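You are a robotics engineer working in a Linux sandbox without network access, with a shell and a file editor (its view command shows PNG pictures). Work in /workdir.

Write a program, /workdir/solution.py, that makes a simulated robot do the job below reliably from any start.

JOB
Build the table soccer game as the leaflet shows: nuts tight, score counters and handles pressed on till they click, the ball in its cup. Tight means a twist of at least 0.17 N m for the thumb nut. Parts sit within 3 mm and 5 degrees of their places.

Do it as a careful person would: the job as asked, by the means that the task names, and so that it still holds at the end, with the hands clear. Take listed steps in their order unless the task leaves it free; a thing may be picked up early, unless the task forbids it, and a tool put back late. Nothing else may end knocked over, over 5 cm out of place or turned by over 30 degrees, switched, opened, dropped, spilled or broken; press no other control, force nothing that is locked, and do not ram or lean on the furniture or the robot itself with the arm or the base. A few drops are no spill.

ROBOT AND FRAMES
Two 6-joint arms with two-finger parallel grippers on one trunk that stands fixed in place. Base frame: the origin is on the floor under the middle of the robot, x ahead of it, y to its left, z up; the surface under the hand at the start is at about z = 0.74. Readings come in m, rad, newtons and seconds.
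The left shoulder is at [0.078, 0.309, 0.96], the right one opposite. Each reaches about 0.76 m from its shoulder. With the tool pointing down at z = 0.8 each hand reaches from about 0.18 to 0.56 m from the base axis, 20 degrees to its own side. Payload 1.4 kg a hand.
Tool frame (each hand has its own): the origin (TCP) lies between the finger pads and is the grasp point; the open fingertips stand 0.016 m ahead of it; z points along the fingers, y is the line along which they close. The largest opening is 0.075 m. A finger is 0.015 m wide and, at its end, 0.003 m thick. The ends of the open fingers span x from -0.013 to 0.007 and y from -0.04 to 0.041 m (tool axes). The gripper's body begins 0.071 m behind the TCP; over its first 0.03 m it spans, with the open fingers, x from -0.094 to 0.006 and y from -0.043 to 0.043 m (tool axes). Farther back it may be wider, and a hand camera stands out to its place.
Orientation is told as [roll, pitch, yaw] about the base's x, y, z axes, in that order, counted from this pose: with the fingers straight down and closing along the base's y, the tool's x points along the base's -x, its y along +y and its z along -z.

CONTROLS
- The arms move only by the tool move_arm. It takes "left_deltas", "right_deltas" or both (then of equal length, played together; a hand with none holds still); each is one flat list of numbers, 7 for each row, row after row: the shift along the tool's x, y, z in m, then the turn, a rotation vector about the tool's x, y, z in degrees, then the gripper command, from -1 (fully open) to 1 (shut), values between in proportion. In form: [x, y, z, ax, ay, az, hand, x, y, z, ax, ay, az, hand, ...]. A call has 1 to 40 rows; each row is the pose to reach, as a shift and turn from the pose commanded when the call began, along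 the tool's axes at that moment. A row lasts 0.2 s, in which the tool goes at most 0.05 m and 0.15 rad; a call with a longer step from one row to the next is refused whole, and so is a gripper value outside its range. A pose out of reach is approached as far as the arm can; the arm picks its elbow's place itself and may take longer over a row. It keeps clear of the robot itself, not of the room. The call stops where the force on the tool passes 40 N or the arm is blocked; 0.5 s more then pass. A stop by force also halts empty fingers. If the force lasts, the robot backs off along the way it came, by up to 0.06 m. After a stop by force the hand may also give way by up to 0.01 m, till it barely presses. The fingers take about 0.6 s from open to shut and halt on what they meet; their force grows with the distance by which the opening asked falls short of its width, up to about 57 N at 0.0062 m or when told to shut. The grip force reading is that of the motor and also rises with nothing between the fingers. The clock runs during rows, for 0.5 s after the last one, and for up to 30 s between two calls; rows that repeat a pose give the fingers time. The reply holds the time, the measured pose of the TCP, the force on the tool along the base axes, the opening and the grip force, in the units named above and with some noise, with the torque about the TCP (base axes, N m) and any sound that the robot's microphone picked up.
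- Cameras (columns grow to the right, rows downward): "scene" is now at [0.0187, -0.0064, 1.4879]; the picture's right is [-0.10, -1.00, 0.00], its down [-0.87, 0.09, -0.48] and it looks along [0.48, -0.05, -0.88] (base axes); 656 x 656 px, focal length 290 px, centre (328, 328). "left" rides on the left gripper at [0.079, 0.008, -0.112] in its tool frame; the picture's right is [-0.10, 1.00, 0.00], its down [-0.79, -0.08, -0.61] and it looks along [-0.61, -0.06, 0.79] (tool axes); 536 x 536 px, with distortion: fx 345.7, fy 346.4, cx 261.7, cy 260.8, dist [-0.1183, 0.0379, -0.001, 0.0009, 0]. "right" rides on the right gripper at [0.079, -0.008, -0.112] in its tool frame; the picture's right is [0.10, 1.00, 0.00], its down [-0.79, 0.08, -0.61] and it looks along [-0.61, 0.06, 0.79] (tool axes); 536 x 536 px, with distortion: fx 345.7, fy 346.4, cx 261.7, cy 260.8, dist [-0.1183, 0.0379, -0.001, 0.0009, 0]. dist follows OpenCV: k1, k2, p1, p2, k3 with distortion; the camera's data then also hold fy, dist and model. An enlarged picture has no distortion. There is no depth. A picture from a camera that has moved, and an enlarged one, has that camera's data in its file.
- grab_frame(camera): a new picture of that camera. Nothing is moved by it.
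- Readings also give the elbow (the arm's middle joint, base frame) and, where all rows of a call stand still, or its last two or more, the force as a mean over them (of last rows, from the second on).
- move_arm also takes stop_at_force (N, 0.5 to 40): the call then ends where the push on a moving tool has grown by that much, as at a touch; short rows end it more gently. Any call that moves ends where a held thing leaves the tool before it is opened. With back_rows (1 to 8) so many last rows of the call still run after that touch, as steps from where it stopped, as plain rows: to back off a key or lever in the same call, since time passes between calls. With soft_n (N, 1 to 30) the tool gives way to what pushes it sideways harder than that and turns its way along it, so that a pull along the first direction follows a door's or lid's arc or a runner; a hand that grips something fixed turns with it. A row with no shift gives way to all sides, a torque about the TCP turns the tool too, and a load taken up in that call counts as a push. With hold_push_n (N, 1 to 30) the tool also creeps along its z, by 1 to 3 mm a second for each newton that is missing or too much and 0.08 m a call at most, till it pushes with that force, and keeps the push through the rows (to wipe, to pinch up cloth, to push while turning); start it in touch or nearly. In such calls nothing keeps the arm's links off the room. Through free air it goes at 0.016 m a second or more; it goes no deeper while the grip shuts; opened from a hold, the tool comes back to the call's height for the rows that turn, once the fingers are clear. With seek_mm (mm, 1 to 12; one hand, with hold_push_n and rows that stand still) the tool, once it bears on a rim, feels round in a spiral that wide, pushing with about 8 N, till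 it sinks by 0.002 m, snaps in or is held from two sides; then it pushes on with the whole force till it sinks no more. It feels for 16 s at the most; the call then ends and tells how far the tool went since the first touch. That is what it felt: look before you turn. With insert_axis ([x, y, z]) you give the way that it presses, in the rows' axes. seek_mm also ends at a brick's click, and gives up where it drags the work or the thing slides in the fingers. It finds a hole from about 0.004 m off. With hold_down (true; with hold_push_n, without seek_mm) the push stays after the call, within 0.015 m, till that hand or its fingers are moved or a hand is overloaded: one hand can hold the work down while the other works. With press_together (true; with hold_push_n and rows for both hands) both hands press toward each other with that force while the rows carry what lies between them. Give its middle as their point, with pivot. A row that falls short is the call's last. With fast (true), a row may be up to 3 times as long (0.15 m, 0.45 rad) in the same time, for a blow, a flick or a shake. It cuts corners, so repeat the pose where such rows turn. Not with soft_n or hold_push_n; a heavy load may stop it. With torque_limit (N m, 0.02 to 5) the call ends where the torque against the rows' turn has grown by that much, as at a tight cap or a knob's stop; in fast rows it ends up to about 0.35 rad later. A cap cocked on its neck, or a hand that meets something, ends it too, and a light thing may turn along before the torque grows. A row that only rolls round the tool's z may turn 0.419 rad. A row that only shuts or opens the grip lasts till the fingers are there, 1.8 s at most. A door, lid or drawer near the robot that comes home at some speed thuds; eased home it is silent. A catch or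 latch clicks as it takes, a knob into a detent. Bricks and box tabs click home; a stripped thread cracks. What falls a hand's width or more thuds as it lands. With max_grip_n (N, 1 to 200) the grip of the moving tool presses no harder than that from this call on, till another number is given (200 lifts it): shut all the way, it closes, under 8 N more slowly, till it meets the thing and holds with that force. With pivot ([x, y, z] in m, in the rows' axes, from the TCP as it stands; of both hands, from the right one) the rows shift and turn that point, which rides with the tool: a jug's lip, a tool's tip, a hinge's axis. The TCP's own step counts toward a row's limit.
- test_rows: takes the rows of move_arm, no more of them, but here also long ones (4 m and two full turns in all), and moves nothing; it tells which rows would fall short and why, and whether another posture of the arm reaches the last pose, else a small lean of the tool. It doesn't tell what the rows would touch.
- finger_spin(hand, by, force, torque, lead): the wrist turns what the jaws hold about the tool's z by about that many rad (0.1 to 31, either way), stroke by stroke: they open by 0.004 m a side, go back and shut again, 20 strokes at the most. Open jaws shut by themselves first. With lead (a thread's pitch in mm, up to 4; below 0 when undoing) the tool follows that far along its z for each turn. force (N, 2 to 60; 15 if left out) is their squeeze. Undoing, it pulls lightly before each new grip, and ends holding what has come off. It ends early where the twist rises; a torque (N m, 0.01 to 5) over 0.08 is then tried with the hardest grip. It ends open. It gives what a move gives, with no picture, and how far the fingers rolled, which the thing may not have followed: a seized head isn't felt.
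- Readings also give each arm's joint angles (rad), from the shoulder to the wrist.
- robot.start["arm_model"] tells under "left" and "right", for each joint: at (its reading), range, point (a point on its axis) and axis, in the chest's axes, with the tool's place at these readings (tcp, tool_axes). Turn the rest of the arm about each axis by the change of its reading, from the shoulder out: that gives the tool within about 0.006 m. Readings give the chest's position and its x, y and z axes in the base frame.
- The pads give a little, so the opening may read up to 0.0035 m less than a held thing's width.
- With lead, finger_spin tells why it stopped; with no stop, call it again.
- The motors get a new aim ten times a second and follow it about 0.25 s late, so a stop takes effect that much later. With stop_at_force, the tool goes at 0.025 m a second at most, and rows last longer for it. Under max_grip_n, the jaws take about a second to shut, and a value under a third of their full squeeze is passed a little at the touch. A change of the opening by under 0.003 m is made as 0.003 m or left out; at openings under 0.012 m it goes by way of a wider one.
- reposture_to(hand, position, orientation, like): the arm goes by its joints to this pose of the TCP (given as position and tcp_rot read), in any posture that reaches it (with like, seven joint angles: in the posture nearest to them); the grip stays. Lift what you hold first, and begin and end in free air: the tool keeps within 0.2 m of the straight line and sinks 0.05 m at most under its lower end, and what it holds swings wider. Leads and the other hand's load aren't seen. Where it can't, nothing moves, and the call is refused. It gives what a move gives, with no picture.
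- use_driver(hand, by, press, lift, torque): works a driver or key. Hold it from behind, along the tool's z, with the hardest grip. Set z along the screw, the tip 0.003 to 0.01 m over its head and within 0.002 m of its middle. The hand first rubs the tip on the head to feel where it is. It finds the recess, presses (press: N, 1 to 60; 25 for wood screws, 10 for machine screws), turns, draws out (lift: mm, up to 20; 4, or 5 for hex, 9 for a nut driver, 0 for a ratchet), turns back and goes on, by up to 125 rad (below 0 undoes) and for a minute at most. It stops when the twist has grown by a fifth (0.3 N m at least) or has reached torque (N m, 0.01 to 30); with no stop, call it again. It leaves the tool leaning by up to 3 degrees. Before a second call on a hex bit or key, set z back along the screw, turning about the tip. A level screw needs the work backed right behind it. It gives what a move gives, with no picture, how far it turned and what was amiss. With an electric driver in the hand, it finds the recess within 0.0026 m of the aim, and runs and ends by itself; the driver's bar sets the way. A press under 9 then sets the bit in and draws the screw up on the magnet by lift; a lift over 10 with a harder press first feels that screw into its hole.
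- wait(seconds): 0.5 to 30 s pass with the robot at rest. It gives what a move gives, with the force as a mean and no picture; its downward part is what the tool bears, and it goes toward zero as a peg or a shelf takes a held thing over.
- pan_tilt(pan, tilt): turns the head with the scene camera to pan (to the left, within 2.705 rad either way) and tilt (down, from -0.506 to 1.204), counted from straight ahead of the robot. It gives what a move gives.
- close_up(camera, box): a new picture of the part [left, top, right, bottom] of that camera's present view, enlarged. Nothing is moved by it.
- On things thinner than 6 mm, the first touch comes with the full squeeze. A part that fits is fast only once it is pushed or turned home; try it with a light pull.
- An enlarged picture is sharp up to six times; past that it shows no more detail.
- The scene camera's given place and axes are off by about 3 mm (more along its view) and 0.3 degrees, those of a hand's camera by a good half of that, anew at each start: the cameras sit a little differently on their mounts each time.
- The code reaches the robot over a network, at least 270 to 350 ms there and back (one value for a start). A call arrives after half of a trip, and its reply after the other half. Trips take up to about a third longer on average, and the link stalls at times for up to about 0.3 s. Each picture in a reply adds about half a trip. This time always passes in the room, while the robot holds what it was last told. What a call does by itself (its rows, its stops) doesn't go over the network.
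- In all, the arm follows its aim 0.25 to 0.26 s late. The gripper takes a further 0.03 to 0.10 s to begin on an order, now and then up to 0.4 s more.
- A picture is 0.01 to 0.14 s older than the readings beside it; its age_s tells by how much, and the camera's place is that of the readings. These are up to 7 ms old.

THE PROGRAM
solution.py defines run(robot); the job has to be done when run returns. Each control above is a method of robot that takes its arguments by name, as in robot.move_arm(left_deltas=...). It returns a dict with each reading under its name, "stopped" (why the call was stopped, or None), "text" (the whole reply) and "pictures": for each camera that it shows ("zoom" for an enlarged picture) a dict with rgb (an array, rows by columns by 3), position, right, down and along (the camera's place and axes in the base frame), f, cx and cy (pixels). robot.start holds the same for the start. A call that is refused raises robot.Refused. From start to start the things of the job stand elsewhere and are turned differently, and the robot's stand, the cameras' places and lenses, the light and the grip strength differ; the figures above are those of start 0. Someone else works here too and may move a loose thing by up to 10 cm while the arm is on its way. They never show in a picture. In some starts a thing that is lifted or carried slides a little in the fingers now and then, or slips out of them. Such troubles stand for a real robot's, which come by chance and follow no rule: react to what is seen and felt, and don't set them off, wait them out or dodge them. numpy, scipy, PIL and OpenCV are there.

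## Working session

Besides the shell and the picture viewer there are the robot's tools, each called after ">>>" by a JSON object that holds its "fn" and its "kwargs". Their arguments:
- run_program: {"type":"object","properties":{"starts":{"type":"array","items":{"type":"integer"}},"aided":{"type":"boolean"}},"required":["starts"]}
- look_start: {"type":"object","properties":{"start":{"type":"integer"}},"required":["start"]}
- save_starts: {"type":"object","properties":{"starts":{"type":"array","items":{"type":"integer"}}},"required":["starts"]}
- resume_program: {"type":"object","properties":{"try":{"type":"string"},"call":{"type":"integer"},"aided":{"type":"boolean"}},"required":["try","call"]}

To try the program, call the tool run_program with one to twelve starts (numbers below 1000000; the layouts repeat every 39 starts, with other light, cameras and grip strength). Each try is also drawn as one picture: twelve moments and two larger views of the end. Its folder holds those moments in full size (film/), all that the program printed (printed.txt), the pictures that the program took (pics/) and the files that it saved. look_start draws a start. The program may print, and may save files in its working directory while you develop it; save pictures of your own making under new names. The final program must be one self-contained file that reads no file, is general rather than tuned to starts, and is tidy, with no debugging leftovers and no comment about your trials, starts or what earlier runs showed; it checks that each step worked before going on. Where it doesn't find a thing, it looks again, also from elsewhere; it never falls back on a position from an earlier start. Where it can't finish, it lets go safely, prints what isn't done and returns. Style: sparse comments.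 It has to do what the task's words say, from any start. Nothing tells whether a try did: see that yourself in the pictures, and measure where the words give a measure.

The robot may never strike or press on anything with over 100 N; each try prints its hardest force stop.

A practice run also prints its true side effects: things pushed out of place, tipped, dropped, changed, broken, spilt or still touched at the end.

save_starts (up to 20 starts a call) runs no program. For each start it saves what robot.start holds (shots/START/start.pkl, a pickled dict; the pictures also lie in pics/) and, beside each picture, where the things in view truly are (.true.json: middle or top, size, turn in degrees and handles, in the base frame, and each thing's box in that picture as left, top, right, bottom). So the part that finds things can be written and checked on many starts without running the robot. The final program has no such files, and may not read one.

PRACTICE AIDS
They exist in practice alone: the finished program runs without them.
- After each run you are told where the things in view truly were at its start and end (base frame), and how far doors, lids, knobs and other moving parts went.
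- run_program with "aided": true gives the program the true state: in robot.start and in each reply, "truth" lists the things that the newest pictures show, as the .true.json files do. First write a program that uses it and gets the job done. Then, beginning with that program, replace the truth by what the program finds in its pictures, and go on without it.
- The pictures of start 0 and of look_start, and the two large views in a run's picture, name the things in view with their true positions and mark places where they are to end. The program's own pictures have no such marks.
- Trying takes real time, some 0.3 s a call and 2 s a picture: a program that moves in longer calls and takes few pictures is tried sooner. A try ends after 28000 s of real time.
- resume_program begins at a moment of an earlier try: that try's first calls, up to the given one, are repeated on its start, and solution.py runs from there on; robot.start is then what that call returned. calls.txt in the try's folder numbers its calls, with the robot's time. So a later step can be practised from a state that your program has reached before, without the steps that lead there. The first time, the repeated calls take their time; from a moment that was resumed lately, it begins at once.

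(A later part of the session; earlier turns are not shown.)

```bash
cd /workdir; cat src/i_plan.py
```

```text
# ---------------------------------------------------------------- choosing grips and stopovers

class Hop:
    """One carry: the hand, its pose on the thing, the openings at either end, and where the thing goes.

    stop counts among the stopovers and is negative at the end of the way; cost is that of the whole way.
    """

    def __init__(self, arm, grasp, width, openings, pose, stop, cost):
        self.arm, self.grasp, self.width, self.openings = arm, grasp, width, openings
        self.pose, self.stop, self.cost = pose, stop, cost


def tilt_of(T):
    return np.degrees(np.arccos(np.clip(-T[..., 2, 2], -1, 1)))


def efforts(arms, kind, poses):
    """For each pose of a thing, and each arm and grip in turn: how awkward that is, or inf."""
    costs = np.full((len(poses), len(arms), len(kind.grasps)), np.inf, np.float32)
    lowest = np.array([put(G, hand_at(round(width / MM) + 6).corners) for G, width in zip(kind.grasps, kind.widths)])
    attitudes, group = np.unique(np.round(poses[:, 2], 4) + 0.0, axis=0, return_inverse=True)
    for k, up in enumerate(attitudes):
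        askew = np.abs(kind.grasps[:, :3, 1] @ up[:3])
        usable = np.flatnonzero((askew < 0.3) & ((lowest @ up[:3]).min(1) + up[3] > TABLE + 1.2 * MM))
        rows = np.flatnonzero(group.ravel() == k)
        for part in np.array_split(rows, 1 + len(rows) * len(usable) // 30000):
            W = poses[part, None] @ kind.grasps[usable]
            for a, arm in enumerate(arms):
                slack = arm.slack(W)
                cost = kind.costs[usable] + 40 * askew[usable] ** 2 + (tilt_of(W) / 35) ** 2 + 1.2 * np.exp(-np.maximum(slack, 0) / 0.07)
                costs[part[:, None], a, usable] = np.where((slack > 0.035) & roomy(arm.side, W), cost, np.inf)
    return costs.reshape(len(poses), -1)


def widest(room, W, width):
    """The opening with which the hand fits round a thing here, and what the lack of space and earlier misses cost."""
    for margin, cost in ((16, 0), (10, 0.4), (6, 1)):
        opening = min(round(width / MM) + margin, 75)
        clear = room.around(hand_at(opening), W)
        if clear > 1.5 * MM:
            return opening * MM, cost + 0.5 * (clear < 4 * MM) + 1.2 * room.missed(W)
    return None, np.inf


def route(arms, room, thing, ends, stops=None, there=None):
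    """The first carry on the easiest way to one of the ends, or None.

    ends: poses and their costs. stops: poses to set it down in on the way, those it then lies in, and their costs.
    Costs are given for each pose, or for each pose and grip. there: the room at the ends, if it differs.
    """
    kind, count = thing.kind, len(ends[0])
    stops = stops or (np.zeros((0, 4, 4)), np.zeros((0, 4, 4)), np.zeros(0))
    start = thing.pose if thing.base else kind.settled(thing.pose)
    places = np.r_[[start], stops[1]], np.r_[ends[0], stops[0]]
    take, give = costs = [efforts(arms, kind, poses) for poses in places]
    give.T[:, :count] += np.transpose(ends[1])
    give.T[:, count:] += np.transpose(stops[2])
    finals, openings = places[1][:count, None] @ kind.grasps, {}
    for _ in range(1000):
        value = np.r_[np.zeros(count), np.full(len(stops[2]), np.inf)].astype(np.float32)
        for _ in range(5 if len(stops[2]) else 1):
            onward = give + value[:, None]
            total = take + onward.min(0) + 2
            value[count:] = total[1:].min(1)
        if np.isinf(total[0].min()):
            return None
        chain, at = [], 0
        while not chain or at > 0:
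            grip = total[at].argmin()
            to = onward[:, grip].argmin()
            chain += [(0, at, grip), (1, to, grip)]
            at = to - count + 1
        worse = 0
        for key in chain:
            if key not in openings:
                side, node, grip = key
                g = grip % len(kind.grasps)
                W = places[side][node] @ kind.grasps[g]
                opening, extra = widest(side and there or room, W, kind.widths[g])
                alike = np.argwhere(np.abs(finals - W).max((2, 3)) < 1e-6) if side and node < count else [(node, g)]
                for (n, g), a in itertools.product(alike, range(len(arms))):
                    openings[side, n, a * len(kind.grasps) + g] = opening
                    costs[side][n, a * len(kind.grasps) + g] += extra
                worse += extra
        if not worse:
            _, to, grip = chain[1]
            a, g = divmod(grip, len(kind.grasps))
            log("route", kind.name, len(chain) // 2, "hops", round(float(total[0].min()), 1), arms[a].side, len(openings), "checks", places[1][to][:2, 3] * 1000,
                "tilts", tilt_of(start @ kind.grasps[g]).round(), tilt_of(places[1][to] @ kind.grasps[g]).round())
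            return Hop(arms[a], kind.grasps[g], kind.widths[g], [openings[key] for key in chain[:2]], places[1][to], to - count, total[0].min())


def free_spots(kind, taken):
    """Ways to set a thing down clear of the taken cells: as placed, as it then lies, and how cramped."""
    space, rng = distance_from(taken), np.random.default_rng(0)
    P = GROUND[48:190:6, 70:440:6].reshape(-1, 3)
    P = P[space[cells(P)] > 0.015]
    outline = kind.body.p[::max(len(kind.body.p) // 60, 1)]
    placed = np.array([flat(0, 0, rad(yaw), 0) @ poise for yaw in range(0, 360, 15) for poise in kind.poises])
    lying = np.array([shifted(kind.settled(T), -Z * TABLE) for T in placed])
    way, at = rng.integers(len(placed), size=20000), rng.integers(len(P), size=20000)
    clear = space[cells(np.array([put(T, outline) for T in lying])[way] + P[at, None])].min(1)
    best = np.argsort(-np.minimum(clear, 0.04) - 0.025 * rng.random(len(clear)))[:160000 // len(kind.grasps)]
    best = best[clear[best] > 0.012]
    placed, lying = placed[way[best]], lying[way[best]]
    placed[:, :3, 3] += P[at[best]]
    lying[:, :3, 3] += P[at[best]]
    return placed, lying, np.maximum(0.04 - clear[best], 0) * 40 + 3 * norm(placed[:, 2, :3] - lying[:, 2, :3], axis=1)


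def touching(point, way, attitudes):
    """The poses, with these attitudes, in which the tip of the shut fingers meets a face that looks against the way."""
    corners = box(-12, 2, -3, 3, 16, 16)[0] * MM @ np.transpose(attitudes, (0, 2, 1))
    depths = corners @ way
    deepest = depths.max(1, keepdims=True)
    weights = np.exp((depths - deepest) / 0.002)
    contact = np.sum(corners * weights[..., None], 1) / weights.sum(1, keepdims=True)
    poses = np.tile(np.eye(4), (len(attitudes), 1, 1))
    poses[:, :3, :3], poses[:, :3, 3] = attitudes, point - contact - way * (deepest - contact @ way[:, None])
    return poses


def leaning(toward, swings, tilts):
    """Attitudes of the tool that point down and toward a level direction, at every roll."""
    return [turn(Z * swing) @ turn(np.cross(toward, Z) * tilt) @ turn(Z * roll) @ DOWN
            for tilt in rad(tilts) for swing in rad(swings) for roll in rad(range(0, 360, 15))]


def underside(poses, body):
    return (poses[..., 2, :3] @ body.corners.T).min(-1) + poses[..., 2, 3] - TABLE


def poke(arm, room, point, way):
    """The pose in which shut fingers can push hardest on a face that looks against the way, and how hard."""
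    hand = hand_at(0)
    if abs(way[2]) > 0.5:
        attitudes = leaning(X, range(0, 360, 60), (1, 8, 15))
    else:
        attitudes = leaning(way, (-25, -12, 0, 12, 25), (42, 50, 58, 66, 75))
    poses = touching(point, way, attitudes)
    poses = poses[(arm.slack(poses) > 0.08) & roomy(arm.side, poses) & (underside(poses, hand) > 0.02)]
    for force, T in sorted(((arm.strength(T, way), T) for T in poses), key=lambda offer: -offer[0] - 5 * (offer[1][:3, 2] @ way)):
        back = shifted(T, -0.02 * way)
        if arm.slack(back) > 0.05 and min(room.around(hand, shifted(T, -0.004 * way)), room.around(hand, back)) > 0.0025:
            return T, force
    return None, 0.0


def stroke(arms, room, centre):
    """The arm that can turn a nut farthest clockwise in one grip, and its poses about the nut's middle."""
    best = 1, None, None
    for arm, tilt in itertools.product(arms, (0, -7, 7, -14, 14, 21)):
        grasp = grasps((0, 0, 0), Y, 24.6, 2.5, tilts=[tilt])[0][0]
        poses = np.array([frame(R=turn(-Z * a)) @ grasp for a in rad(range(0, 360, 6))])
        W = frame(centre) @ poses
        fine = (arm.slack(W) > 0.06) & roomy(arm.side, W)
        if rad(6 * fine.sum() - 2 * abs(tilt)) > best[0]:
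            fine[fine] = [room.around(hand_at(42), T) > 0.002 for T in W[fine]]
            order = np.roll(np.arange(len(fine)), -fine.argmin())
            for run in np.split(order, np.flatnonzero(~fine[order])):
                best = max(best, (rad(6 * len(run) - 2 * abs(tilt)), arm, poses[run[1:]]), key=lambda offer: offer[0])
    return best[1:]


def tow(arms, room, thing, fixed, taken):
    """A way to drag a thing under shut fingers to where it is easier to grip: the arm, its pose and the shift.

    The thing keeps off the fixed cells, and if it can off the taken ones.
    """
    kind, T, hand = thing.kind, thing.kind.settled(thing.pose), hand_at(0)
    shifts = np.array([turn(Z * a)[:, 0] * far for a in rad(range(0, 360, 12)) for far in np.arange(0.03, 0.22, 0.02)])
    ends = np.array([shifted(T, d) for d in shifts])
    swept = cells(put(T, kind.body.p[::max(len(kind.body.p) // 80, 1)]) + np.linspace(0.15, 1, 12)[:, None, None, None] * shifts[:, None])
    clear = distance_from(taken)[swept].min(2)
    beyond = np.maximum(REACH[cells(ends[:, :3, 3])] - 0.52, 0)
    costs = np.minimum(efforts(arms, kind, ends).min(1), 5 if REACH[cells(T[:3, 3])] > 0.5 else 100) + 15 * beyond + 6 * norm(shifts, axis=1)
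    costs += 50 * np.maximum(0.03 - clear[-1], 0) + 6 * np.mean(clear < 0.004, 0) + 100 * fixed[swept].any((0, 2))
    long = kind.body.high * np.eye(3)[kind.body.high.argmax()]
    middle = put(T, (kind.body.low + kind.body.high) / 2)
    middle[2] = put(T, kind.body.corners)[:, 2].max()
    offers = []
    for arm, share in itertools.product(arms, (0, -0.4, 0.4, -0.8, 0.8) if long.max() > 0.025 else (0,)):
        point = middle + T[:3, :3] @ long * share * [1, 1, 0]
        outward = unit((point - BASE[arm.side]) * [1, 1, 0])
        poses = touching(point + 0.002 * outward, -Z, leaning(outward, (-30, -15, 0, 15, 30), range(15, 68, 6)))
        for W in poses[(arm.slack(poses) > 0.03) & (underside(poses, hand) > middle[2] - TABLE - 0.003)]:
            offers.append((1.5 * abs(share) + tilt_of(W) / 40 + 0.03 / arm.slack(W) + room.missed(W), arm, W))
    offers = (offer for offer in sorted(offers, key=lambda offer: offer[0]) if room.around(hand, offer[2]) > 0.004)
    best = 50, None
    for extra, arm, W in itertools.islice(offers, 60):
        for i in np.argsort(costs)[:40]:
            end = shifted(W, shifts[i])
            if costs[i] + extra < best[0] and arm.slack(end) > 0.05 and roomy(arm.side, end) and all(
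                    room.around(hand, shifted(W, shifts[i] * t)) > 0.003 for t in (1, 0.75, 0.5, 0.25)):
                best = costs[i] + extra, (arm, W, shifts[i])
    return best[1]
```

```bash
cd /workdir; cat src/j_hands.py
```

```text
# ---------------------------------------------------------------- handling things

def hollow(kind, view, T, end, others):
    """Whether the goal's side or the handle's end that faces the camera is the open one; None if it is hidden."""
    if kind is GOAL:
        P = np.array([(15 * end, y, z) for y in range(-16, 17, 2) for z in range(-18, -3)])
    else:
        P = lathe([(31 * end, r) for r in (1, 1.7, 2.4, 3, 5.5, 6.2, 7)], axis=1).reshape(-1, 3)
    P = put(T, P * MM)
    if view.shows(P, others).mean() < 0.9:
        return None
    rg, gb, light = ratios(view.sample(view.pixels(P)))
    if kind is GOAL:
        return np.median(rg + gb) > 0.2 * np.percentile(light, 90) / np.percentile(light, 20)
    return np.percentile(light[:64], 20) < 0.68 * np.median(light[64:])


class Hands(Scene):
    """Finding, taking, carrying and setting down."""

    def taken(self, *but):
        return footprint(self.bodies(*but)) | ~self.table | (self.heights > 0)

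    def measure(self, thing, views, spread, T=None):
        """Fits a thing's pose. Its apparent size, which blur and shadows falsify, counts for little."""
        T = thing.pose if T is None else T
        ray = T[:3, :3].T @ (T[:3, 3] - views[0].pose[:3, 3]) * 0.35 * MM / thing.kind.radius
        wide = spread + np.pad(np.outer(ray, ray), (0, 3))
        others = self.bodies(thing)
        found = fit(views, thing.body, T, wide, others, thing.kind.tint, 0.4)
        likeness, found.shown = views[0].likeness(thing.kind, found.pose, others)
        found.score = np.sqrt(found.edges * min(likeness / 0.7, 1))
        found.pose = nudge(T, spread @ np.linalg.solve(wide, gap(T, found.pose)))
        log("  fit", thing.kind.name, mmd(gap(T, found.pose)), round(found.score, 2), '=', round(found.edges, 2), round(likeness, 2), round(found.count))
        return found

    def check(self, thing, views):
        """Whether a thing at rest shows about where it should; its pose is then corrected."""
        racked = thing.kind in RODS and thing.base is not None and thing.pose[2, 2] > 0.7
        for mm in (2.5, 8):
            spread = resting(thing.pose, mm, mm * (thing.kind.yaws > 1) * min(0.04 / thing.kind.radius, 1), 1.2)
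            found = self.measure(thing, views, spread + racked * loose(0, [0, 2 * mm, 0]))
            if found.score > max(0.58 - 0.08 * thing.doubts, 0.42):
                roll = gap(thing.pose, found.pose)[4] * racked
                thing.move(nudge(found.pose, [0, 0, 0, 0, -roll, 0]), thing.base)
                if found.score > 0.8:
                    thing.doubts = min(thing.doubts, 2)
                return True
        return False

    def hunt(self, kind, around):
        """Searches ever farther from a point for a thing of this kind that is not yet known."""
        views, ghosts = [], []
        for radius, least in ((0.04, 0.25), (0.12, 0.2), (0.28, 0.17), (1.5, 0.12)):
            wanted = (norm(CELLS - around[:2], axis=2) < radius + kind.radius) & (distance_from(self.table) < 0.02) & (REACH < 0.8)
            bases = [(base, floors) for base, floors in ((self.case, (0.015, 0.025, 0.06, 0.07)), (self.rack, (0.01, 0.05)))
                     if (wanted & footprint([(base.body, base.pose)])).any()]
            for rank, arm in enumerate(self.nearest(around)):
                new = list(self.sweep(arm, wanted, 10, views, 0.25 if radius + kind.radius < 0.1 else 0.31))
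                views += new
                if not views or rank and not new:
                    continue
                offers = [offer for base, floors in [(None, (0.0,)), *bases]
                          for offer in self.candidates(Chart(views, self.bodies(), base), kind, 4 if base else 12, floors=floors)]
                for worth, thing in sorted(offers, key=lambda offer: -offer[0]):
                    place = thing.pose[:3, 3]
                    log("  offer", kind.name, place * 1000, round(np.degrees(yaw_of(thing.pose))), round(worth, 2), bool(thing.base))
                    if worth > least and norm((place - around)[:2]) < radius + 0.015 and all(norm(place - p) > 0.008 for p in ghosts):
                        self.things.append(thing)
                        if thing.base is None or self.locate(thing):
                            log("found", kind.name, thing.pose[:3, 3] * 1000, round(np.degrees(yaw_of(thing.pose))), round(worth, 2))
                            return thing
                        self.things.remove(thing)
                        ghosts.append(place)
        raise Trouble(f"a {kind.name} was not found")

    def locate(self, thing):
        """Measures from two sides a thing that may lie at any height and slant. False if it does not show."""
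        views = self.overlook(thing.pose[:3, 3], 0.24, 2)
        found = self.measure(thing, views, resting(thing.pose, 6, 4 * (thing.kind.yaws > 1), 8, 8))
        if found.score > 0.5:
            thing.move(found.pose, thing.base)
        return found.score > 0.5

    def recover(self, thing):
        """Forgets a thing that is not where it was thought to be, and finds it again."""
        if thing is not self.case and not thing.fast:
            self.things.remove(thing)
            self.hunt(thing.kind, thing.pose[:3, 3]).doubts = thing.doubts + 1

    def find_case(self):
        case = self.case
        for distance in (0.3, 0.4, 0.45):
            views = self.overlook(case.pose[:3, 3], distance)
            best = self.measure(case, views, resting(case.pose, 8, 4))
            if best.score < 0.72:
                best = max(best, find_landmark(views[0], CASE), key=lambda found: found.score)
            if best.score > 0.55:
                return case.move(CASE.settled(best.pose))
        raise Trouble("the case was not found")

    def face(self, thing):
        """Looks from the side to learn which way round a goal or a handle lies."""
        axis, middle, room = int(thing.kind is HANDLE), thing.pose[:3, 3], self.room()
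        yaws = np.degrees(np.arctan2(*thing.pose[1::-1, axis])) + np.array([0, -20, 20, -40, 40])
        offers = [(arm, T) for distance in (0.22, 0.3) for arm in self.nearest(middle)
                  for T in arm.viewpoints(middle, distance, (45, 55), np.r_[yaws, yaws + 180])]
        offers = ((arm, T) for arm, T in offers if room.around(hand_at(75), T) > 0.015 and self.headroom(T, hand_at(75).corners) > -0.07)
        for arm, T in itertools.islice(offers, 0, 30, 5):
            arm.opening = OPEN
            self.travel(arm, T)
            view = self.look(arm, thing.box(0.015))
            if not self.check(thing, [view]):
                break
            end = np.sign(put(inv(thing.pose), view.pose[:3, 3])[axis])
            opened = hollow(thing.kind, view, thing.pose, end, self.bodies(thing))
            log("  face", thing.kind.name, end, opened)
            if opened is not None:
                thing.move(thing.pose @ frame(R=HALF["z"]) if opened == (end > 0) else thing.pose, thing.base)
                thing.faced = True
                return
        self.recover(thing)

    def take(self, thing, hop):
        """Grips a thing. False if it lay elsewhere than thought, so that the grip has to be chosen anew."""
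        arm, planned = hop.arm, thing.pose
        arm.opening = OPEN
        self.travel(arm, arm.lifted(planned @ hop.grasp, 0.06))
        if not self.check(thing, [self.look(arm, thing.box(0.02))]):
            self.misses.append(planned @ hop.grasp)
            self.recover(thing)
            return False
        if norm(thing.box() - put(planned, put(inv(thing.pose), thing.box())), axis=1).max() > 0.008:
            return False
        arm.opening = hop.openings[0]
        play, rise = (arm.opening - hop.width) / 2, put(thing.pose, thing.body.corners)[:, 2].max() + 0.003
        rise = max(rise - put(thing.pose @ hop.grasp, hand_at(75).corners)[:, 2].min(), 0.008)
        arm.glide(arm.lifted(thing.pose @ hop.grasp, rise + 0.009), 0.7, rest=0)
        bias = np.zeros(3)
        for _ in range(6):
            W = shifted(thing.pose @ hop.grasp, Z * rise)
            arm.peck(shifted(W, -bias), -Z)
            bias += 0.8 * (arm.pose - W)[:3, 3]
            self.check(thing, [self.look(arm, thing.box(0.01))])
            miss = gap(shifted(thing.pose @ hop.grasp, Z * rise), arm.pose)
            log("  hover", mmd(miss))
            if abs(miss[1]) < max(play - 0.002, 0.0008) and norm(miss[[0, 2]]) < 0.004:
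                break
        W = thing.pose @ hop.grasp
        arm.peck(shifted(W, Z * rise - bias), -Z, rise)
        log("  at grasp", mmd(gap(W, arm.pose)))
        if 0.0012 < -gap(W, arm.pose)[2] < 0.006:
            arm.ramp(arm.aim + arm.reading_for(W) - arm.q)
            log("  at grasp again", mmd(gap(W, arm.pose)))
        if arm.pose[2, 3] - W[2, 3] < 0.004:
            arm.shut(max_grip_n=thing.kind.squeeze)
            log("  width", arm.width * 1000, hop.width * 1000, mmd(gap(W, arm.pose)))
            if hop.width - 0.005 < arm.width < hop.width + 0.0035:
                slid = gap(np.eye(4), inv(arm.pose) @ W) * [1, 0, 1, 0, 1, 0]
                thing.move(arm.pose @ nudge(np.eye(4), slid) @ inv(hop.grasp), arm)
                thing.gripped, thing.doubts = thing.local, 0
                return True
        thing.doubts += 1
        self.misses.append(W)
        self.let_go(arm, hop.openings[0])
        if thing.base is None:
            self.recover(thing)
        return False

    def let_go(self, arm, opening):
        arm.relax()
        arm.grip(opening)
        arm.glide(arm.lifted(arm.pose, 0.035), 0.4, rest=0)

    def feel(self, thing, views):
        """Measures how a thing sits in the hand."""
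        arm = thing.base
        pinch = inv(thing.gripped) @ frame(PAD)
        J = np.kron(np.eye(2), pinch[:3, :3])
        J[:3, 3:] = np.cross(np.eye(3), pinch[:3, 3]) @ pinch[:3, :3]
        near, far = (J @ loose([mm, 1, mm], [0.7, degrees, 1]) @ J.T for mm, degrees in ((1.5, 1.5), (5, 6)))
        found = self.measure(thing, views, near, arm.pose @ thing.gripped)
        if found.score < 0.7:
            slipped = self.measure(thing, views, far)
            if slipped.score > found.score + 0.06:
                found, thing.gripped = slipped, inv(arm.pose) @ slipped.pose
        if found.score > 0.45:
            thing.move(found.pose, arm)

    def lay(self, thing, pose, opening):
        arm = thing.base
        self.travel(arm, arm.lifted(pose @ inv(thing.local), 0.02))
        if arm.width < 0.002:
            raise Trouble(f"the {thing.kind.name} was dropped")
        self.feel(thing, [self.look(arm, thing.box(0.005))])
        arm.glide(shifted(pose @ inv(thing.local), -Z * 0.003), 0.25, free=False)
        log("  laid", mmd(gap(pose, thing.pose)))
        thing.move(thing.kind.settled(thing.pose))
        self.let_go(arm, opening)

    def put_down(self, thing):
        """Lays the thing in a hand on a free spot nearby, as low as the fingers allow."""
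        arm, room = thing.base, self.room(thing)
        placed, _, costs = free_spots(thing.kind, self.taken(thing))
        rises = np.maximum(-underside(placed @ inv(thing.local), arm.hand), 0)
        placed[:, 2, 3] += rises
        W = placed @ inv(thing.local)
        costs = costs + tilt_of(W) / 20 + 3 * norm((W - arm.pose)[:, :3, 3], axis=1) + 300 * rises
        for i in np.argsort(costs):
            if arm.slack(W[i]) > 0.05 and roomy(arm.side, W[i]):
                opening = widest(room, W[i], arm.width)[0]
                if opening:
                    return self.lay(thing, placed[i], opening)
        raise Trouble(f"there is no room for the {thing.kind.name}")

    def regroup(self):
        """Frees the hands after a mishap, and looks for what may have moved."""
        for arm in self.arms:
            if self.load(arm) is None and self.headroom(arm.pose, arm.hand.corners) < -0.01:
                self.let_go(arm, arm.opening)
        for arm in self.arms:
            thing = self.load(arm)
            if thing and arm.holding():
                self.put_down(thing)
            elif thing:
                self.recover(thing)
        for thing in self.things:
            thing.doubts = min(thing.doubts, 3)
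        self.find_case()

    def haul(self, arm, poses, force):
        """Drags what the hand bears on; what the load holds back is added to the commands."""
        arm.ramp(arm.aim + arm.effort(arm.q, force))
        for T in poses:
            if not arm.ramp(arm.reading_for(T) + arm.aim - arm.q, 3):
                break
        arm.relax()

    def fetch(self, thing):
        """Drags a thing that no hand can grip where it lies."""
        fixed = footprint([(t.body, t.pose) for t in self.things if t.kind in (CASE, RACK, RING)]) | (distance_from(self.table) > 0.02)
        plan = tow(self.arms, self.room(thing), thing, fixed, self.taken(thing))
        if plan is None:
            return False
        (arm, W, shift), planned = plan, thing.pose
        log("tow", thing.kind.name, arm.side, W[:3, 3] * 1000, tilt_of(W).round(), shift * 1000)
        arm.opening = 0
        self.travel(arm, arm.lifted(W, 0.03))
        self.misses.append(W)
        if not self.check(thing, [self.look(arm, thing.box(0.02))]):
            self.recover(thing)
            return True
        W = shifted(W, (thing.pose - planned)[:3, 3])
        arm.glide(shifted(W, -Z * MM), 0.2, free=False)
        aims = arm.bear(arm.line(W, shifted(W, shift), 0.2), 2 * unit(shift) - 5 * Z)
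        arm.ramp(aims[0], 6)
        arm.send(aims + aims[-1:])
        log("  towed", mmd(gap(shifted(W, shift), arm.pose)))
        thing.move(shifted(thing.pose, (arm.pose - W)[:3, 3] * [1, 1, 0]))
        self.let_go(arm, 0)
        self.recover(thing)
        return True

    # ------------------------------------------------------------ fitting parts into the case

    def sight(self, arm, thing):
        """Measures the case, and a thing in the hand, in the same pictures."""
        views = [self.look(arm), self.look(arm, thing.box(0.02))]
        for mm in (1.5, 8):
            found = self.measure(self.case, views, loose(mm, [0.4, 0.4, mm / 3]))
            if found.score > 0.72:
                self.case.move(found.pose)
                break
        if found.score < 0.4 and found.shown > 0.25 or found.edges < 0.5 and found.count > 25:
            raise Trouble("the case is not where it was")
        if thing.base is arm and arm.width > 0.002:
            self.feel(thing, views[::-1])
        return views

    def enter(self, thing, seat, local):
        """Lines the thing in the hand up with a seat, and pecks at it till it has found its way in."""
        def peck(aside, depth):
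            W = shifted(self.case.pose @ local, aside) @ inv(thing.local)
            arm.peck(frame(W[:3, 3] - bias[0], turn(-bias[1]) @ W[:3, :3]), way, depth)
            miss, twist = (arm.pose - W)[:3, 3], rotvec(arm.pose[:3, :3] @ W[:3, :3].T)
            bias[:] += 0.3 * np.array([miss - way * (miss @ way), way * (twist @ way)]) if depth else 0.7 * np.array([miss, twist])
            self.sight(arm, thing)
            off = (thing.pose - self.case.pose @ local)[:3, 3]
            log("  peck", round(depth * 1000), "sunk", round((off @ way + seat.depth) * 1000, 1), "track", miss * 1000, "off", mmd(gap(self.case.pose @ local, thing.pose)))
            return off @ way + seat.depth, norm((off - way * (off @ way)) @ (self.case.pose @ seat.local)[:3, :3] / seat.leeway[:3] / MM)

        def hopeless():
            return arm.width < 0.002 or arm.slack(self.case.pose @ local @ inv(thing.local)) < 0

        arm, bias, way = thing.base, np.zeros((2, 3)), self.case.pose[:3, :3] @ seat.way
        self.sight(arm, thing)
        for _ in range(3):
            if hopeless() or peck(-way * (seat.depth + 0.003), 0)[1] < 0.8:
                break
        for attempt in range(14):
            if hopeless():
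                return False
            aside = MM * np.sqrt(max(attempt - 2, 0)) * 0.9 * turn(way * 2.4 * attempt) @ self.case.pose[:3, 0]
            sunk, astray = peck(aside - way * seat.depth, seat.catch + 0.004)
            if sunk > seat.catch and astray < (2 if seat.depth else 0.8):
                return True
        return False

    def slide(self, thing, seat, local):
        """Slides the thing in the hand on to its place, and shakes it where it sticks. False if it stays stuck."""
        arm, bias, way = thing.base, np.zeros(3), self.case.pose[:3, :3] @ seat.way
        for attempt in range(6):
            miss = (thing.pose - self.case.pose @ local)[:3, 3]
            log("  slide", round(-miss @ way * 1000, 1), mmd(gap(self.case.pose @ local, thing.pose)))
            home = -miss @ way < seat.spare + 0.0003 * (attempt - 1)
            if home or attempt == 5 or arm.width < 0.002:
                return home
            bias += 0.7 * (miss - way * (miss @ way)) * (attempt > 0)
            W = self.case.pose @ local @ inv(thing.local)
            aims = arm.leading(arm.line(arm.pose, shifted(W, -bias), 0.12))
            push = arm.effort(arm.q, way * (attempt + 1) * (0.7 - 0.6 * way[2]))
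            shake = [RUN_UP * 0.3 * attempt * np.array([1, 0, 0, 0, 1, 1]) * s for s in (1, 1, -1, -1, 1, 1, -1, -1, 0) if attempt > 1]
            arm.send(aims + [aims[-1] + push + s for s in shake + [0, 0]])
            if (W - arm.pose)[:3, 3] @ way > seat.spare:
                self.sight(arm, thing)

    def press(self, loads, limit):
        """Pushes ever harder with each arm along its way, up to a limit. True once something clicks."""
        starts, first, ways = {arm: arm.pose for arm in loads}, next(iter(loads)), np.array(list(loads.values()))
        clicks = first.clicks
        for force in np.r_[1, 2, 4, np.arange(6, limit, 3), limit, limit]:
            moved = np.array([(arm.strained - starts[arm])[:3, 3] for arm in loads])
            along = np.sum(moved * ways, 1, keepdims=True)
            astray = moved - ways * along
            if first.clicks > clicks or norm(astray, axis=1).max() > 0.01 or np.abs(along).max() > 0.03:
                break
            postures = {arm: arm.reading_for(shifted(starts[arm], shift)) for arm, shift in zip(loads, ways * along.mean() - astray)}
            aims = {arm: q + arm.effort(q, loads[arm] * force) for arm, q in postures.items()}
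            rows = 2 + int(max(np.abs(aim - arm.aim).max() for arm, aim in aims.items()) / 0.03)
            if not drive({arm: [*np.linspace(arm.aim, aim, rows + 1)[1:], aim] for arm, aim in aims.items()}):
                break
            log("  press", round(force, 1), [((arm.strained - starts[arm])[:3, 3] * 1000, arm.reply[arm.side + "_contact_force"]) for arm in loads])
        else:
            if first.clicks == clicks and len(loads) == 1 and limit < 30:
                first.send([first.aim] * 15, hold_push_n=30)
                first.anchor()
        drive({arm: list(np.linspace(arm.aim, arm.q, 7)[1:]) for arm in loads})
        return first.clicks > clicks
```

```bash
cd /workdir; cat src/k_job.py
```

```text
# ---------------------------------------------------------------- the job

class Seat:
    """A part's place in the case, and how far (mm and degrees) the part may be off it.

    The part slides in along the way by the depth; it has entered from the catch on, and may be let go the spare
    short of its place or at one of the offsets. The hand leans no more than the lean there.
    """

    def __init__(self, name, kind, place, yaw, travel, leeway, way=-Z, lean=35, offsets=()):
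        self.name, self.kind, self.way, self.lean = name, kind, way, lean
        (self.depth, self.catch, self.spare), self.leeway = np.array(travel) * MM, np.array(leeway, float)
        self.local = frame(np.array(place) * MM + Z * FEET * MM, turn(Z * rad(yaw)))
        offsets = [np.eye(4), *offsets]
        self.ends = np.array([self.local @ D @ S for D in offsets for S in kind.twins])
        self.costs = np.repeat([norm(D[:3, 3]) / 0.003 + norm(rotvec(D[:3, :3])) for D in offsets], len(kind.twins))
        self.standoff = self.depth + (0.037 if kind is HANDLE else 0.01)
        self.thing, self.done, self.shunned = None, False, []

    def fitting(self, arms, T):
        """The ends with the case at a pose, and what it costs to lean, come up to them and press with each grip."""
        ends, way = T @ self.ends, T[:3, :3] @ self.way
        W = np.tile(ends[:, None] @ self.kind.grasps, (1, len(arms), 1, 1))
        costs = self.costs[:, None] + np.where(tilt_of(W) > self.lean, np.inf, (tilt_of(W) / 35) ** 2)
        costs += efforts(arms, self.kind, frame(-way * self.standoff) @ ends)
        for end, grip in np.argwhere(np.isfinite(costs) & (self.kind in COUNTERS)):
            costs[end, grip] += max(32 - arms[grip // len(self.kind.grasps)].strength(W[end, grip], way), 0) / 8
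        return ends, costs

    def strain(self, T):
        """How badly the case stands for this seat at each of these poses."""
        P, (x, y), yaw = T[:, :3] @ self.local[:, 3], T[:, :2, 3].T, np.arctan2(T[:, 1, 0], T[:, 0, 0])
        skew, ahead = wrap(2 * yaw) / 2, T[:, 0, 0] > 0
        if self.kind is HANDLE:
            cost = ((P[:, 0] - 0.375) / 0.115) ** 6 + ((y + 0.04) / 0.04) ** 2 + (skew / rad(3.5) + 0.2) ** 2
        elif self.kind is BALL:
            cost = ((x - np.where(ahead, 0.46, 0.35)) / 0.02) ** 2 + ((y + np.where(ahead, 0.03, 0.24)) / 0.04) ** 2 + (skew / rad(10) - 1.2) ** 2
        elif self.kind in RODS:
            bearing = np.arctan2(*(P - BASE["right"]).T[1::-1])
            cost = stretch(T[:, :3, 3], "left", 0.6) + stretch(P, "right", 0.53) + ((skew - bearing) / rad(22)) ** 4
        else:
            cost = np.minimum(*(stretch(P, side, 0.53 if self.kind is RAIL else 0.5) for side in BASE))
            cost += np.exp((0.262 - P[:, 0]) / 0.005) * (self.kind in COUNTERS)
        return cost + sum(4 * np.exp(-np.sum((T - S)[:, :2, 3] ** 2, 1) / 0.02 ** 2 - (wrap(yaw - yaw_of(S)) / 0.15) ** 2) for S in self.shunned)


def stretch(P, side, far):
    """How awkward it is for an arm to work at these points."""
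    r = norm(P[:, :2] - BASE[side][:2], axis=1)
    return np.exp((r - far) / 0.008) + np.exp((0.19 - r) / 0.01) + np.exp((0.246 - P[:, 0]) / 0.005)


def slot(kind, x, yaw):
    """A rod's place; one picked up lying on its side goes in with its men's feet toward the middle."""
    rolled = frame(R=turn(Y * np.pi / 2 * np.sign(x) * np.cos(rad(yaw))))
    return Seat(kind.name, kind, (x, 0, 50), yaw, (7, 4.5, 2.6), (2.5, 15, 2.5, 2, 60, 2), lean=46, offsets=[rolled])


def handle_seat(rod):
    """The handle's place with the rod pushed to its stop."""
    x, outward = rod.local[0, 3] / MM, round(rod.local[1, 1])
    seat = Seat(f"handle of the {rod.name}", HANDLE, (x, 146 * outward, 50), 90 - 90 * outward, (20.5, 4, 2), (3, 6, 3, 5, 60, 5), -Y * outward, 10)
    seat.rod = rod
    return seat


def between(A, B, t):
    return frame(A[:3, 3] + t * (B[:3, 3] - A[:3, 3]), A[:3, :3] @ turn(t * rotvec(A[:3, :3].T @ B[:3, :3])))


class Job(Hands):
    def __init__(self, robot):
        super().__init__(robot)
        goals = [Seat("goal", GOAL, (x, 0, 30), yaw, (44, 3.5, 1.5), (3, 2.5, 2.5, 4, 4, 4)) for x, yaw in ((-154.3, 180), (154.3, 0))]
        reds, blues = [slot(RODS[2], -100, 0), slot(RODS[3], 34, 0)], [slot(RODS[0], -34, 180), slot(RODS[1], 100, 180)]
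        rails = [Seat("side rail", RAIL, (0, y, 60), 0, (24, 4, 1.5), (2.5, 2.5, 2.5, 5, 1, 1)) for y in (89, -89)]
        nuts = [Seat("thumb nut", NUT, (x, y, 78), 0, (6, 2.8, 2.6), (2.5, 2.5, 4, 8, 8, 360)) for x in (-132, 132) for y in (89, -89)]
        counters = [Seat(kind.name, kind, (x, 0, 55.5), 0, (7, 2.5, 3.5), (2.5, 2.5, 2.5, 3, 5, 3), lean=16) for kind, x in zip(COUNTERS, (-144, 144))]
        cup = Seat("ball", BALL, (*CUP, 43.5), 0, (0, -1.5, 3), (3, 3, 4, 360, 360, 360), lean=50, offsets=[frame(Z * h * MM) for h in (4, 8, 12, 16)])
        self.steps = [goals, reds, blues, rails, nuts, counters, [handle_seat(rod) for rod in reds + blues], [cup]]

    def seats(self):
        return [seat for step in self.steps for seat in step]

    def loose_parts(self, kind=None):
        seated = [seat.thing for seat in self.seats()]
        return [t for t in self.things if t not in seated and t.kind in (*LOOSE, *RODS) and kind in (None, t.kind)]

    def build(self):
        self.survey()
        checkpoint(self, True)
        for step in self.steps:
            self.work_through(step)

    def work_through(self, step):
        """Fills a step's seats: of two slots the farther first, else the one that is handiest as the case stands."""
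        def urgency(seat):
            if seat.kind in RODS:
                return -put(self.case.pose, seat.local[:3, 3])[0]
            return seat.strain(self.case.pose[None])[0]

        while not all(seat.done for seat in step):
            self.complete(min((seat for seat in step if not seat.done), key=urgency))

    def complete(self, seat):
        for attempt in range(9):
            try:
                if attempt:
                    self.regroup()
                if attempt in (3, 5, 7):
                    seat.shunned.append(self.case.pose)
                self.bring_case(seat)
                if seat.thing is None:
                    self.mount(seat)
                if seat.kind is NUT:
                    self.screw(seat)
                if seat.kind is HANDLE:
                    self.clamp(seat)
                    self.centre(seat)
                seat.done = True
                log("DONE", seat.name)
                checkpoint(self)
                return
            except Trouble as trouble:
                log("TROUBLE", trouble)
                print(f"{seat.name}: {trouble}")
        raise Trouble(f"the {seat.name} could not be fitted")

    # ------------------------------------------------------------ moving the case

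    def barred(self, T):
        """The cells that must be free for the case, with all that is on it, to be dragged to a pose and used there."""
        parts = [self.case] + [seat.thing for seat in self.seats() if seat.thing]
        parts = [(part.body, inv(self.case.pose) @ part.pose) for part in parts]
        swept = footprint([(body, between(self.case.pose, T, t) @ local) for body, local in parts for t in np.linspace(0, 1, 9)])
        return (distance_from(swept) < 0.01) | (distance_from(footprint([(CASE.body, T)])) < 0.02)

    def in_the_way(self, barred):
        return [t for t in [*self.loose_parts(), self.rack] if t.base is None and barred[cells(put(t.pose, t.body.p))].any()]

    def choose_stand(self, seat):
        """Where the case should stand for a seat, and if it can for later ones: on the table, with little to clear away."""
        start, inland = self.case.pose, distance_from(self.table)
        T = np.array([flat(0, 0, yaw + np.pi * (start[0, 0] < 0)) for yaw in rad(range(-30, 43, 3))])
        T = np.tile(T, (GROUND[84:184:2, 152:320:4, 0].size, 1, 1, 1))
        T[..., :3, 3] = GROUND[84:184:2, 152:320:4].reshape(-1, 1, 3)
        T = T.reshape(-1, 4, 4)
        costs = seat.strain(T) + sum(np.minimum(other.strain(T) / 1.5, 1) ** 2 for other in self.seats() if not other.done and other is not seat)
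        feet = np.c_[box(-130, 130, -75, 75, 0, 0)[0] * MM, np.ones(4)]
        costs += (np.max([inland[cells(T @ foot)] for foot in feet], 0) / 0.01) ** 2 + 0.5 * (inland[cells(T @ seat.local[:, 3])] > 0)
        costs += 2 * norm((T - start)[:, :2, 3], axis=1) + 0.6 * norm((T - start)[:, :2, 0], axis=1)
        best = np.inf, start
        order = np.argsort(costs)
        for i in np.r_[order[:100], order[100:1000:5], order[1000:10000:30]]:
            if costs[i] < best[0]:
                clearing = sum({RING: 30, RACK: 100, RAIL: 1.5, BALL: 1.2}.get(t.kind, 0.7) for t in self.in_the_way(self.barred(T[i])))
                best = min(best, (costs[i] + clearing, T[i]), key=lambda offer: offer[0])
        log("stand", seat.name, round(best[0], 1), best[1][:2, 3] * 1000, round(np.degrees(yaw_of(best[1]))), seat.strain(np.array([start, best[1]])))
        return best[1]

    def bring_case(self, seat):
        case = self.case
        if seat.strain(case.pose[None])[0] < 1.5:
            return
        stand = self.choose_stand(seat)
        for _ in range(5):
            off, (now, then) = gap(stand, case.pose), seat.strain(np.array([case.pose, stand]))
            if now < then + 1 or norm(off[:2]) + 0.15 * abs(off[5]) < 0.005:
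                return
            self.clear(self.barred(stand))
            riders = [seat.thing for seat in self.seats()]
            hop = route(self.arms, self.room(case), case, (stand[None], [0]), there=self.room(case, *riders))
            if hop is None:
                raise Trouble("the case cannot be gripped")
            if self.take(case, hop):
                start, off = case.pose, gap(case.pose, stand)
                steps = int(norm(off[:2]) / 0.015 + abs(off[5]) / 0.06) + 1
                poses = [shifted(between(start, stand, min(t / steps, 1)), Z * MM) @ inv(case.local) for t in range(1, steps + 3)]
                self.haul(hop.arm, poses, 3 * unit((poses[0] - hop.arm.pose)[:3, 3]))
                case.move(CASE.settled(case.pose))
                self.let_go(hop.arm, hop.openings[1])
            self.find_case()
            log("case off", mmd(gap(stand, case.pose)))

    def removal(self, thing, barred=False):
        """A carry that takes a thing to a free spot, if there is one."""
        placed, _, costs = free_spots(thing.kind, self.taken(thing) | barred)
        return route(self.arms, self.room(thing), thing, (placed, costs + 4 * norm(placed[:, :3, 3] - BASE["right"], axis=1)))

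    def clear(self, barred):
        for _ in range(30):
            in_way = [thing for thing in self.in_the_way(barred) if thing.kind not in (RING, RACK)]
            if not in_way:
                return
            for thing in in_way:
                hop = self.removal(thing, barred)
                if hop:
                    if self.take(thing, hop):
                        self.lay(thing, hop.pose, hop.openings[1])
                    break
            else:
                if not any(self.fetch(thing) for thing in in_way):
                    break
        raise Trouble("the way for the case could not be cleared")

    # ------------------------------------------------------------ putting parts in their places

    def stopovers(self, thing):
        """Where a thing may be set down on its way: a rod in the empty slots, the rest on the table."""
        if thing.kind not in RODS:
            return [], free_spots(thing.kind, self.taken(thing))
        used = [t.local[0, 3] / MM for t in self.things if t.kind in RODS and t.base is self.case and t is not thing]
        slots = [slot(thing.kind, x, yaw) for x in SLOTS for yaw in (0, 180) if all(abs(x - u) > 10 for u in used)]
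        slots, placed, costs = zip(*((seat, *end) for seat in slots for end in zip(*seat.fitting(self.arms, self.case.pose))))
        return slots, (np.array(placed), self.case.pose @ np.array([seat.local for seat in slots]), np.array(costs) + 1)

    def mount(self, seat):
        """Brings a part of the right kind to its seat, in as many carries as it takes."""
        for _ in range(16):
            parts = [thing for thing in self.loose_parts(seat.kind) if thing.doubts < 5]
            parts, offers = parts or [self.hunt(seat.kind, self.case.pose[:3, 3])], []
            for thing in parts:
                slots, stops = self.stopovers(thing)
                hop = route(self.arms, self.room(thing), thing, seat.fitting(self.arms, CASE.settled(self.case.pose)), stops)
                if hop:
                    offers.append((hop, thing, slots))
            if not offers:
                if not any(thing.base is None and not self.removal(thing) and self.fetch(thing) for thing in parts):
                    seat.shunned.append(self.case.pose)
                    raise Trouble("it cannot be brought to its place")
                continue
            hop, thing, slots = min(offers, key=lambda offer: offer[0].cost + offer[1].doubts)
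            if not thing.faced:
                self.face(thing)
            elif not self.take(thing, hop):
                continue
            elif hop.stop < 0:
                if self.insert(thing, seat, hop):
                    seat.thing = thing
                    return
            elif slots:
                self.insert(thing, slots[hop.stop], hop)
            else:
                self.lay(thing, hop.pose, hop.openings[1])
        raise Trouble("it does not stay in its place")

    def insert(self, thing, seat, hop):
        """Puts the thing in the hand into a seat and lets go. True if it then shows there."""
        arm, way = hop.arm, self.case.pose[:3, :3] @ seat.way
        local = min(seat.ends, key=lambda local: norm(gap(self.case.pose @ local, hop.pose)))
        before = shifted(self.case.pose @ local @ inv(thing.local), -way * (seat.standoff + 0.002))
        self.travel(arm, arm.lifted(before, 0))
        home = self.enter(thing, seat, local) and self.slide(thing, seat, local)
        if home and seat.kind in COUNTERS:
            home = thing.fast = self.press({arm: way}, min(arm.strength(arm.pose, way), 36))
        if not home and arm.holding():
            self.misses.append(hop.pose @ hop.grasp)
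            arm.glide(arm.lifted(before, 0), 0.3)
            raise Trouble("it did not go in")
        thing.move(thing.pose, self.case)
        self.let_go(arm, hop.openings[1])
        if self.seated(thing, seat, self.sight(arm, thing)) or thing.fast or self.inspect(thing, seat):
            return thing.fast or seat.kind not in COUNTERS
        if not self.locate(thing):
            self.recover(thing)
        return False

    def seated(self, thing, seat, views):
        """Measures a part that should lie in a seat, and tells whether it does."""
        local = min((seat.local @ S for S in seat.kind.twins), key=lambda local: norm(gap(self.case.pose @ local, thing.pose)))
        spread = np.minimum(seat.leeway, 12) * 0.6
        found, *wider = (self.measure(thing, views[::-1], loose(k * spread[:3], k * spread[3:]), self.case.pose @ local) for k in (1, 3))
        found = max(found, *wider, key=lambda fit: fit.score + 0.06 * (fit is found))
        thing.move(found.pose, self.case)
        off = gap(local, thing.local)
        log("seated", seat.name, mmd(off), round(found.score, 2))
        return found.score > 0.45 and np.all(np.abs(np.r_[off[:3] / MM, np.degrees(off[3:])]) < seat.leeway)

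    def inspect(self, thing, seat):
        """Looks at a seat from above."""
        arm = self.overlook(put(self.case.pose, seat.local[:3, 3]), 0.27)[0].arm
        return self.seated(thing, seat, self.sight(arm, thing))

    # ------------------------------------------------------------ nuts and handles

    def screw(self, seat):
        """Turns a nut down stroke by stroke, till the wrist lags by the twist that it meets."""
        nut, home = seat.thing, shifted(seat.local, -Z * 0.006)
        arm, poses = stroke(self.arms, self.room(nut), put(self.case.pose, home[:3, 3]))
        if arm is None:
            raise Trouble("it cannot be turned")
        log("stroke", arm.side, len(poses) * 6, tilt_of(poses[0]).round())
        height, squeeze, lags, first = (nut.local - home)[2, 3], 36, [0.8], 0
        arm.opening = 0.042
        self.travel(arm, arm.lifted(frame(nut.pose[:3, 3]) @ poses[0], 0.025))
        for count in range(45):
            W = frame(put(self.case.pose, home[:3, 3] + Z * np.clip(height, 0, 0.006))) @ poses
            path = np.array([arm.reading_for(T) for T in W])
            at = norm(path - arm.q, axis=1).argmin()
            if count:
                arm.follow(arm.paced([arm.q, *path[np.linspace(at, first, abs(at - first) + 1).round().astype(int)]], 2.4), fast=True)
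            else:
                arm.glide(W[0], 0.25)
            miss = gap(W[first], arm.pose)
            arm.shut(max_grip_n=squeeze)
            width, lag = arm.width, None
            if 0.02 < width < 0.028:
                aims = arm.bear(arm.paced(list(path[first:]), 1.6), -2 * Z)
                if arm.send(aims + aims[-1:] * 2, fast=True):
                    lag = np.degrees(arm.q - arm.aim)[5]
            arm.relax()
            arm.grip(0.042)
            slipped = not arm.exact
            if slipped:
                arm.anchor()
            found = self.measure(nut, self.sight(arm, nut)[::-1], loose([1, 1, 2], [1, 1, 0]), self.case.pose @ shifted(home, Z * height))
            nut.move(found.pose, self.case)
            height = (nut.local - home)[2, 3]
            twist = 0 if lag is None else rad(lag - min(np.median(lags), 1.2)) * STIFFNESS[5]
            log("  stroke", count, "miss", miss[:3] * 1000, "width %.1f lag %.2f twist %.2f squeeze %d height %.1f score %.2f" % (width * 1000, lag or -9, twist, squeeze, height * 1000, found.score))
            if found.score < 0.4 and lag is None:
                seat.thing = None
                raise Trouble("it came off")
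            if twist > 0.26 and height < 0.0025:
                return
            if twist > 0.12 or slipped:
                squeeze, first = min(squeeze + 7, 57), max(len(poses) - 13, 0)
            elif lag is not None:
                lags.append(lag)
                first = 0
        raise Trouble("it does not get tight")

    def clamp(self, seat):
        """Squeezes a handle onto its rod between the shut fingers of both hands."""
        if seat.thing.fast:
            return
        rod, x, outward = seat.rod.thing, seat.local[0, 3], -seat.way[1]
        rod.move(self.case.pose @ shifted(seat.rod.local, seat.way * 0.012), self.case)
        faces = [((x, -0.098 * outward, 0.0645), -seat.way, -0.12), (put(seat.thing.local, Y * 0.031), seat.way, 0.02)]
        loads, limit, room = {}, 38, self.room()
        for point, way, slope in faces:
            way = self.case.pose[:3, :3] @ way
            arm = self.left if way[1] < 0 else self.right
            T, force = poke(arm, room, put(self.case.pose, point), way)
            if T is None:
                raise Trouble("it cannot be pressed")
            local, bias = inv(self.case.pose) @ T, np.zeros(3)
            arm.opening = 0
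            self.travel(arm, shifted(T, -0.02 * way), alone=not loads)
            self.sight(arm, seat.thing)
            for _ in range(5):
                T = shifted(self.case.pose @ local, -0.003 * way)
                arm.peck(shifted(T, -bias), way)
                miss = (arm.pose - T)[:3, 3]
                bias += 0.8 * miss
                log("  poke", arm.side, round(force), miss * 1000)
                if norm(miss) < 0.002:
                    break
            loads[arm], limit = unit(way + Z * slope), min(limit, force)
        seat.thing.fast = self.press(loads, limit)
        for arm, way in loads.items():
            arm.glide(shifted(arm.pose, -0.015 * way), 0.4, rest=0)
            self.let_go(arm, 0)
        self.find_case()
        if not seat.thing.fast:
            raise Trouble("it did not click")

    def centre(self, seat):
        """Draws a rod back to the middle by its handle, which also shows that the handle holds."""
        handle, rod = seat.thing, seat.rod.thing
        for _ in range(5):
            handle.move(rod.pose @ frame(Y * 0.1575), rod)
            if abs(rod.local[1, 3]) < 0.0025:
                return
            shift = -rod.local[1, 3] * self.case.pose[:3, 1]
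            hop = route(self.arms, self.room(handle), handle, (shifted(handle.pose, shift)[None], [0]))
            if hop and self.take(handle, hop):
                self.haul(hop.arm, [shifted(hop.arm.pose, shift * share) for share in (0.6, 1, 1, 1)], unit(shift))
                handle.move(handle.pose, self.case)
                self.let_go(hop.arm, hop.openings[1])
            self.inspect(rod, seat.rod)

    def finish(self):
        """Sets down what the hands hold, and takes them out of the way."""
        for arm in sorted(self.arms, key=lambda arm: self.load(arm) is None):
            try:
                if self.load(arm) and arm.holding():
                    self.put_down(self.load(arm))
            except Trouble:
                arm.glide(shifted(arm.pose, Z * (TABLE - self.load(arm).box()[:, 2].min())), 0.3, stop_at_force=8)
            if self.load(arm):
                self.things.remove(self.load(arm))
            try:
                self.let_go(arm, arm.opening or OPEN)
                self.park(arm)
            except Trouble as trouble:
                print(f"The {arm.side} arm could not be parked: {trouble}")


def run(robot):
    job = Job(robot)
    try:
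        job.build()
    except Trouble as trouble:
        print(f"Stopped, as {trouble}.")
    job.finish()
    missing = [seat.name for seat in job.seats() if not seat.done]
    print("Not done: " + ", ".join(missing) if missing else "The game is built.")
```

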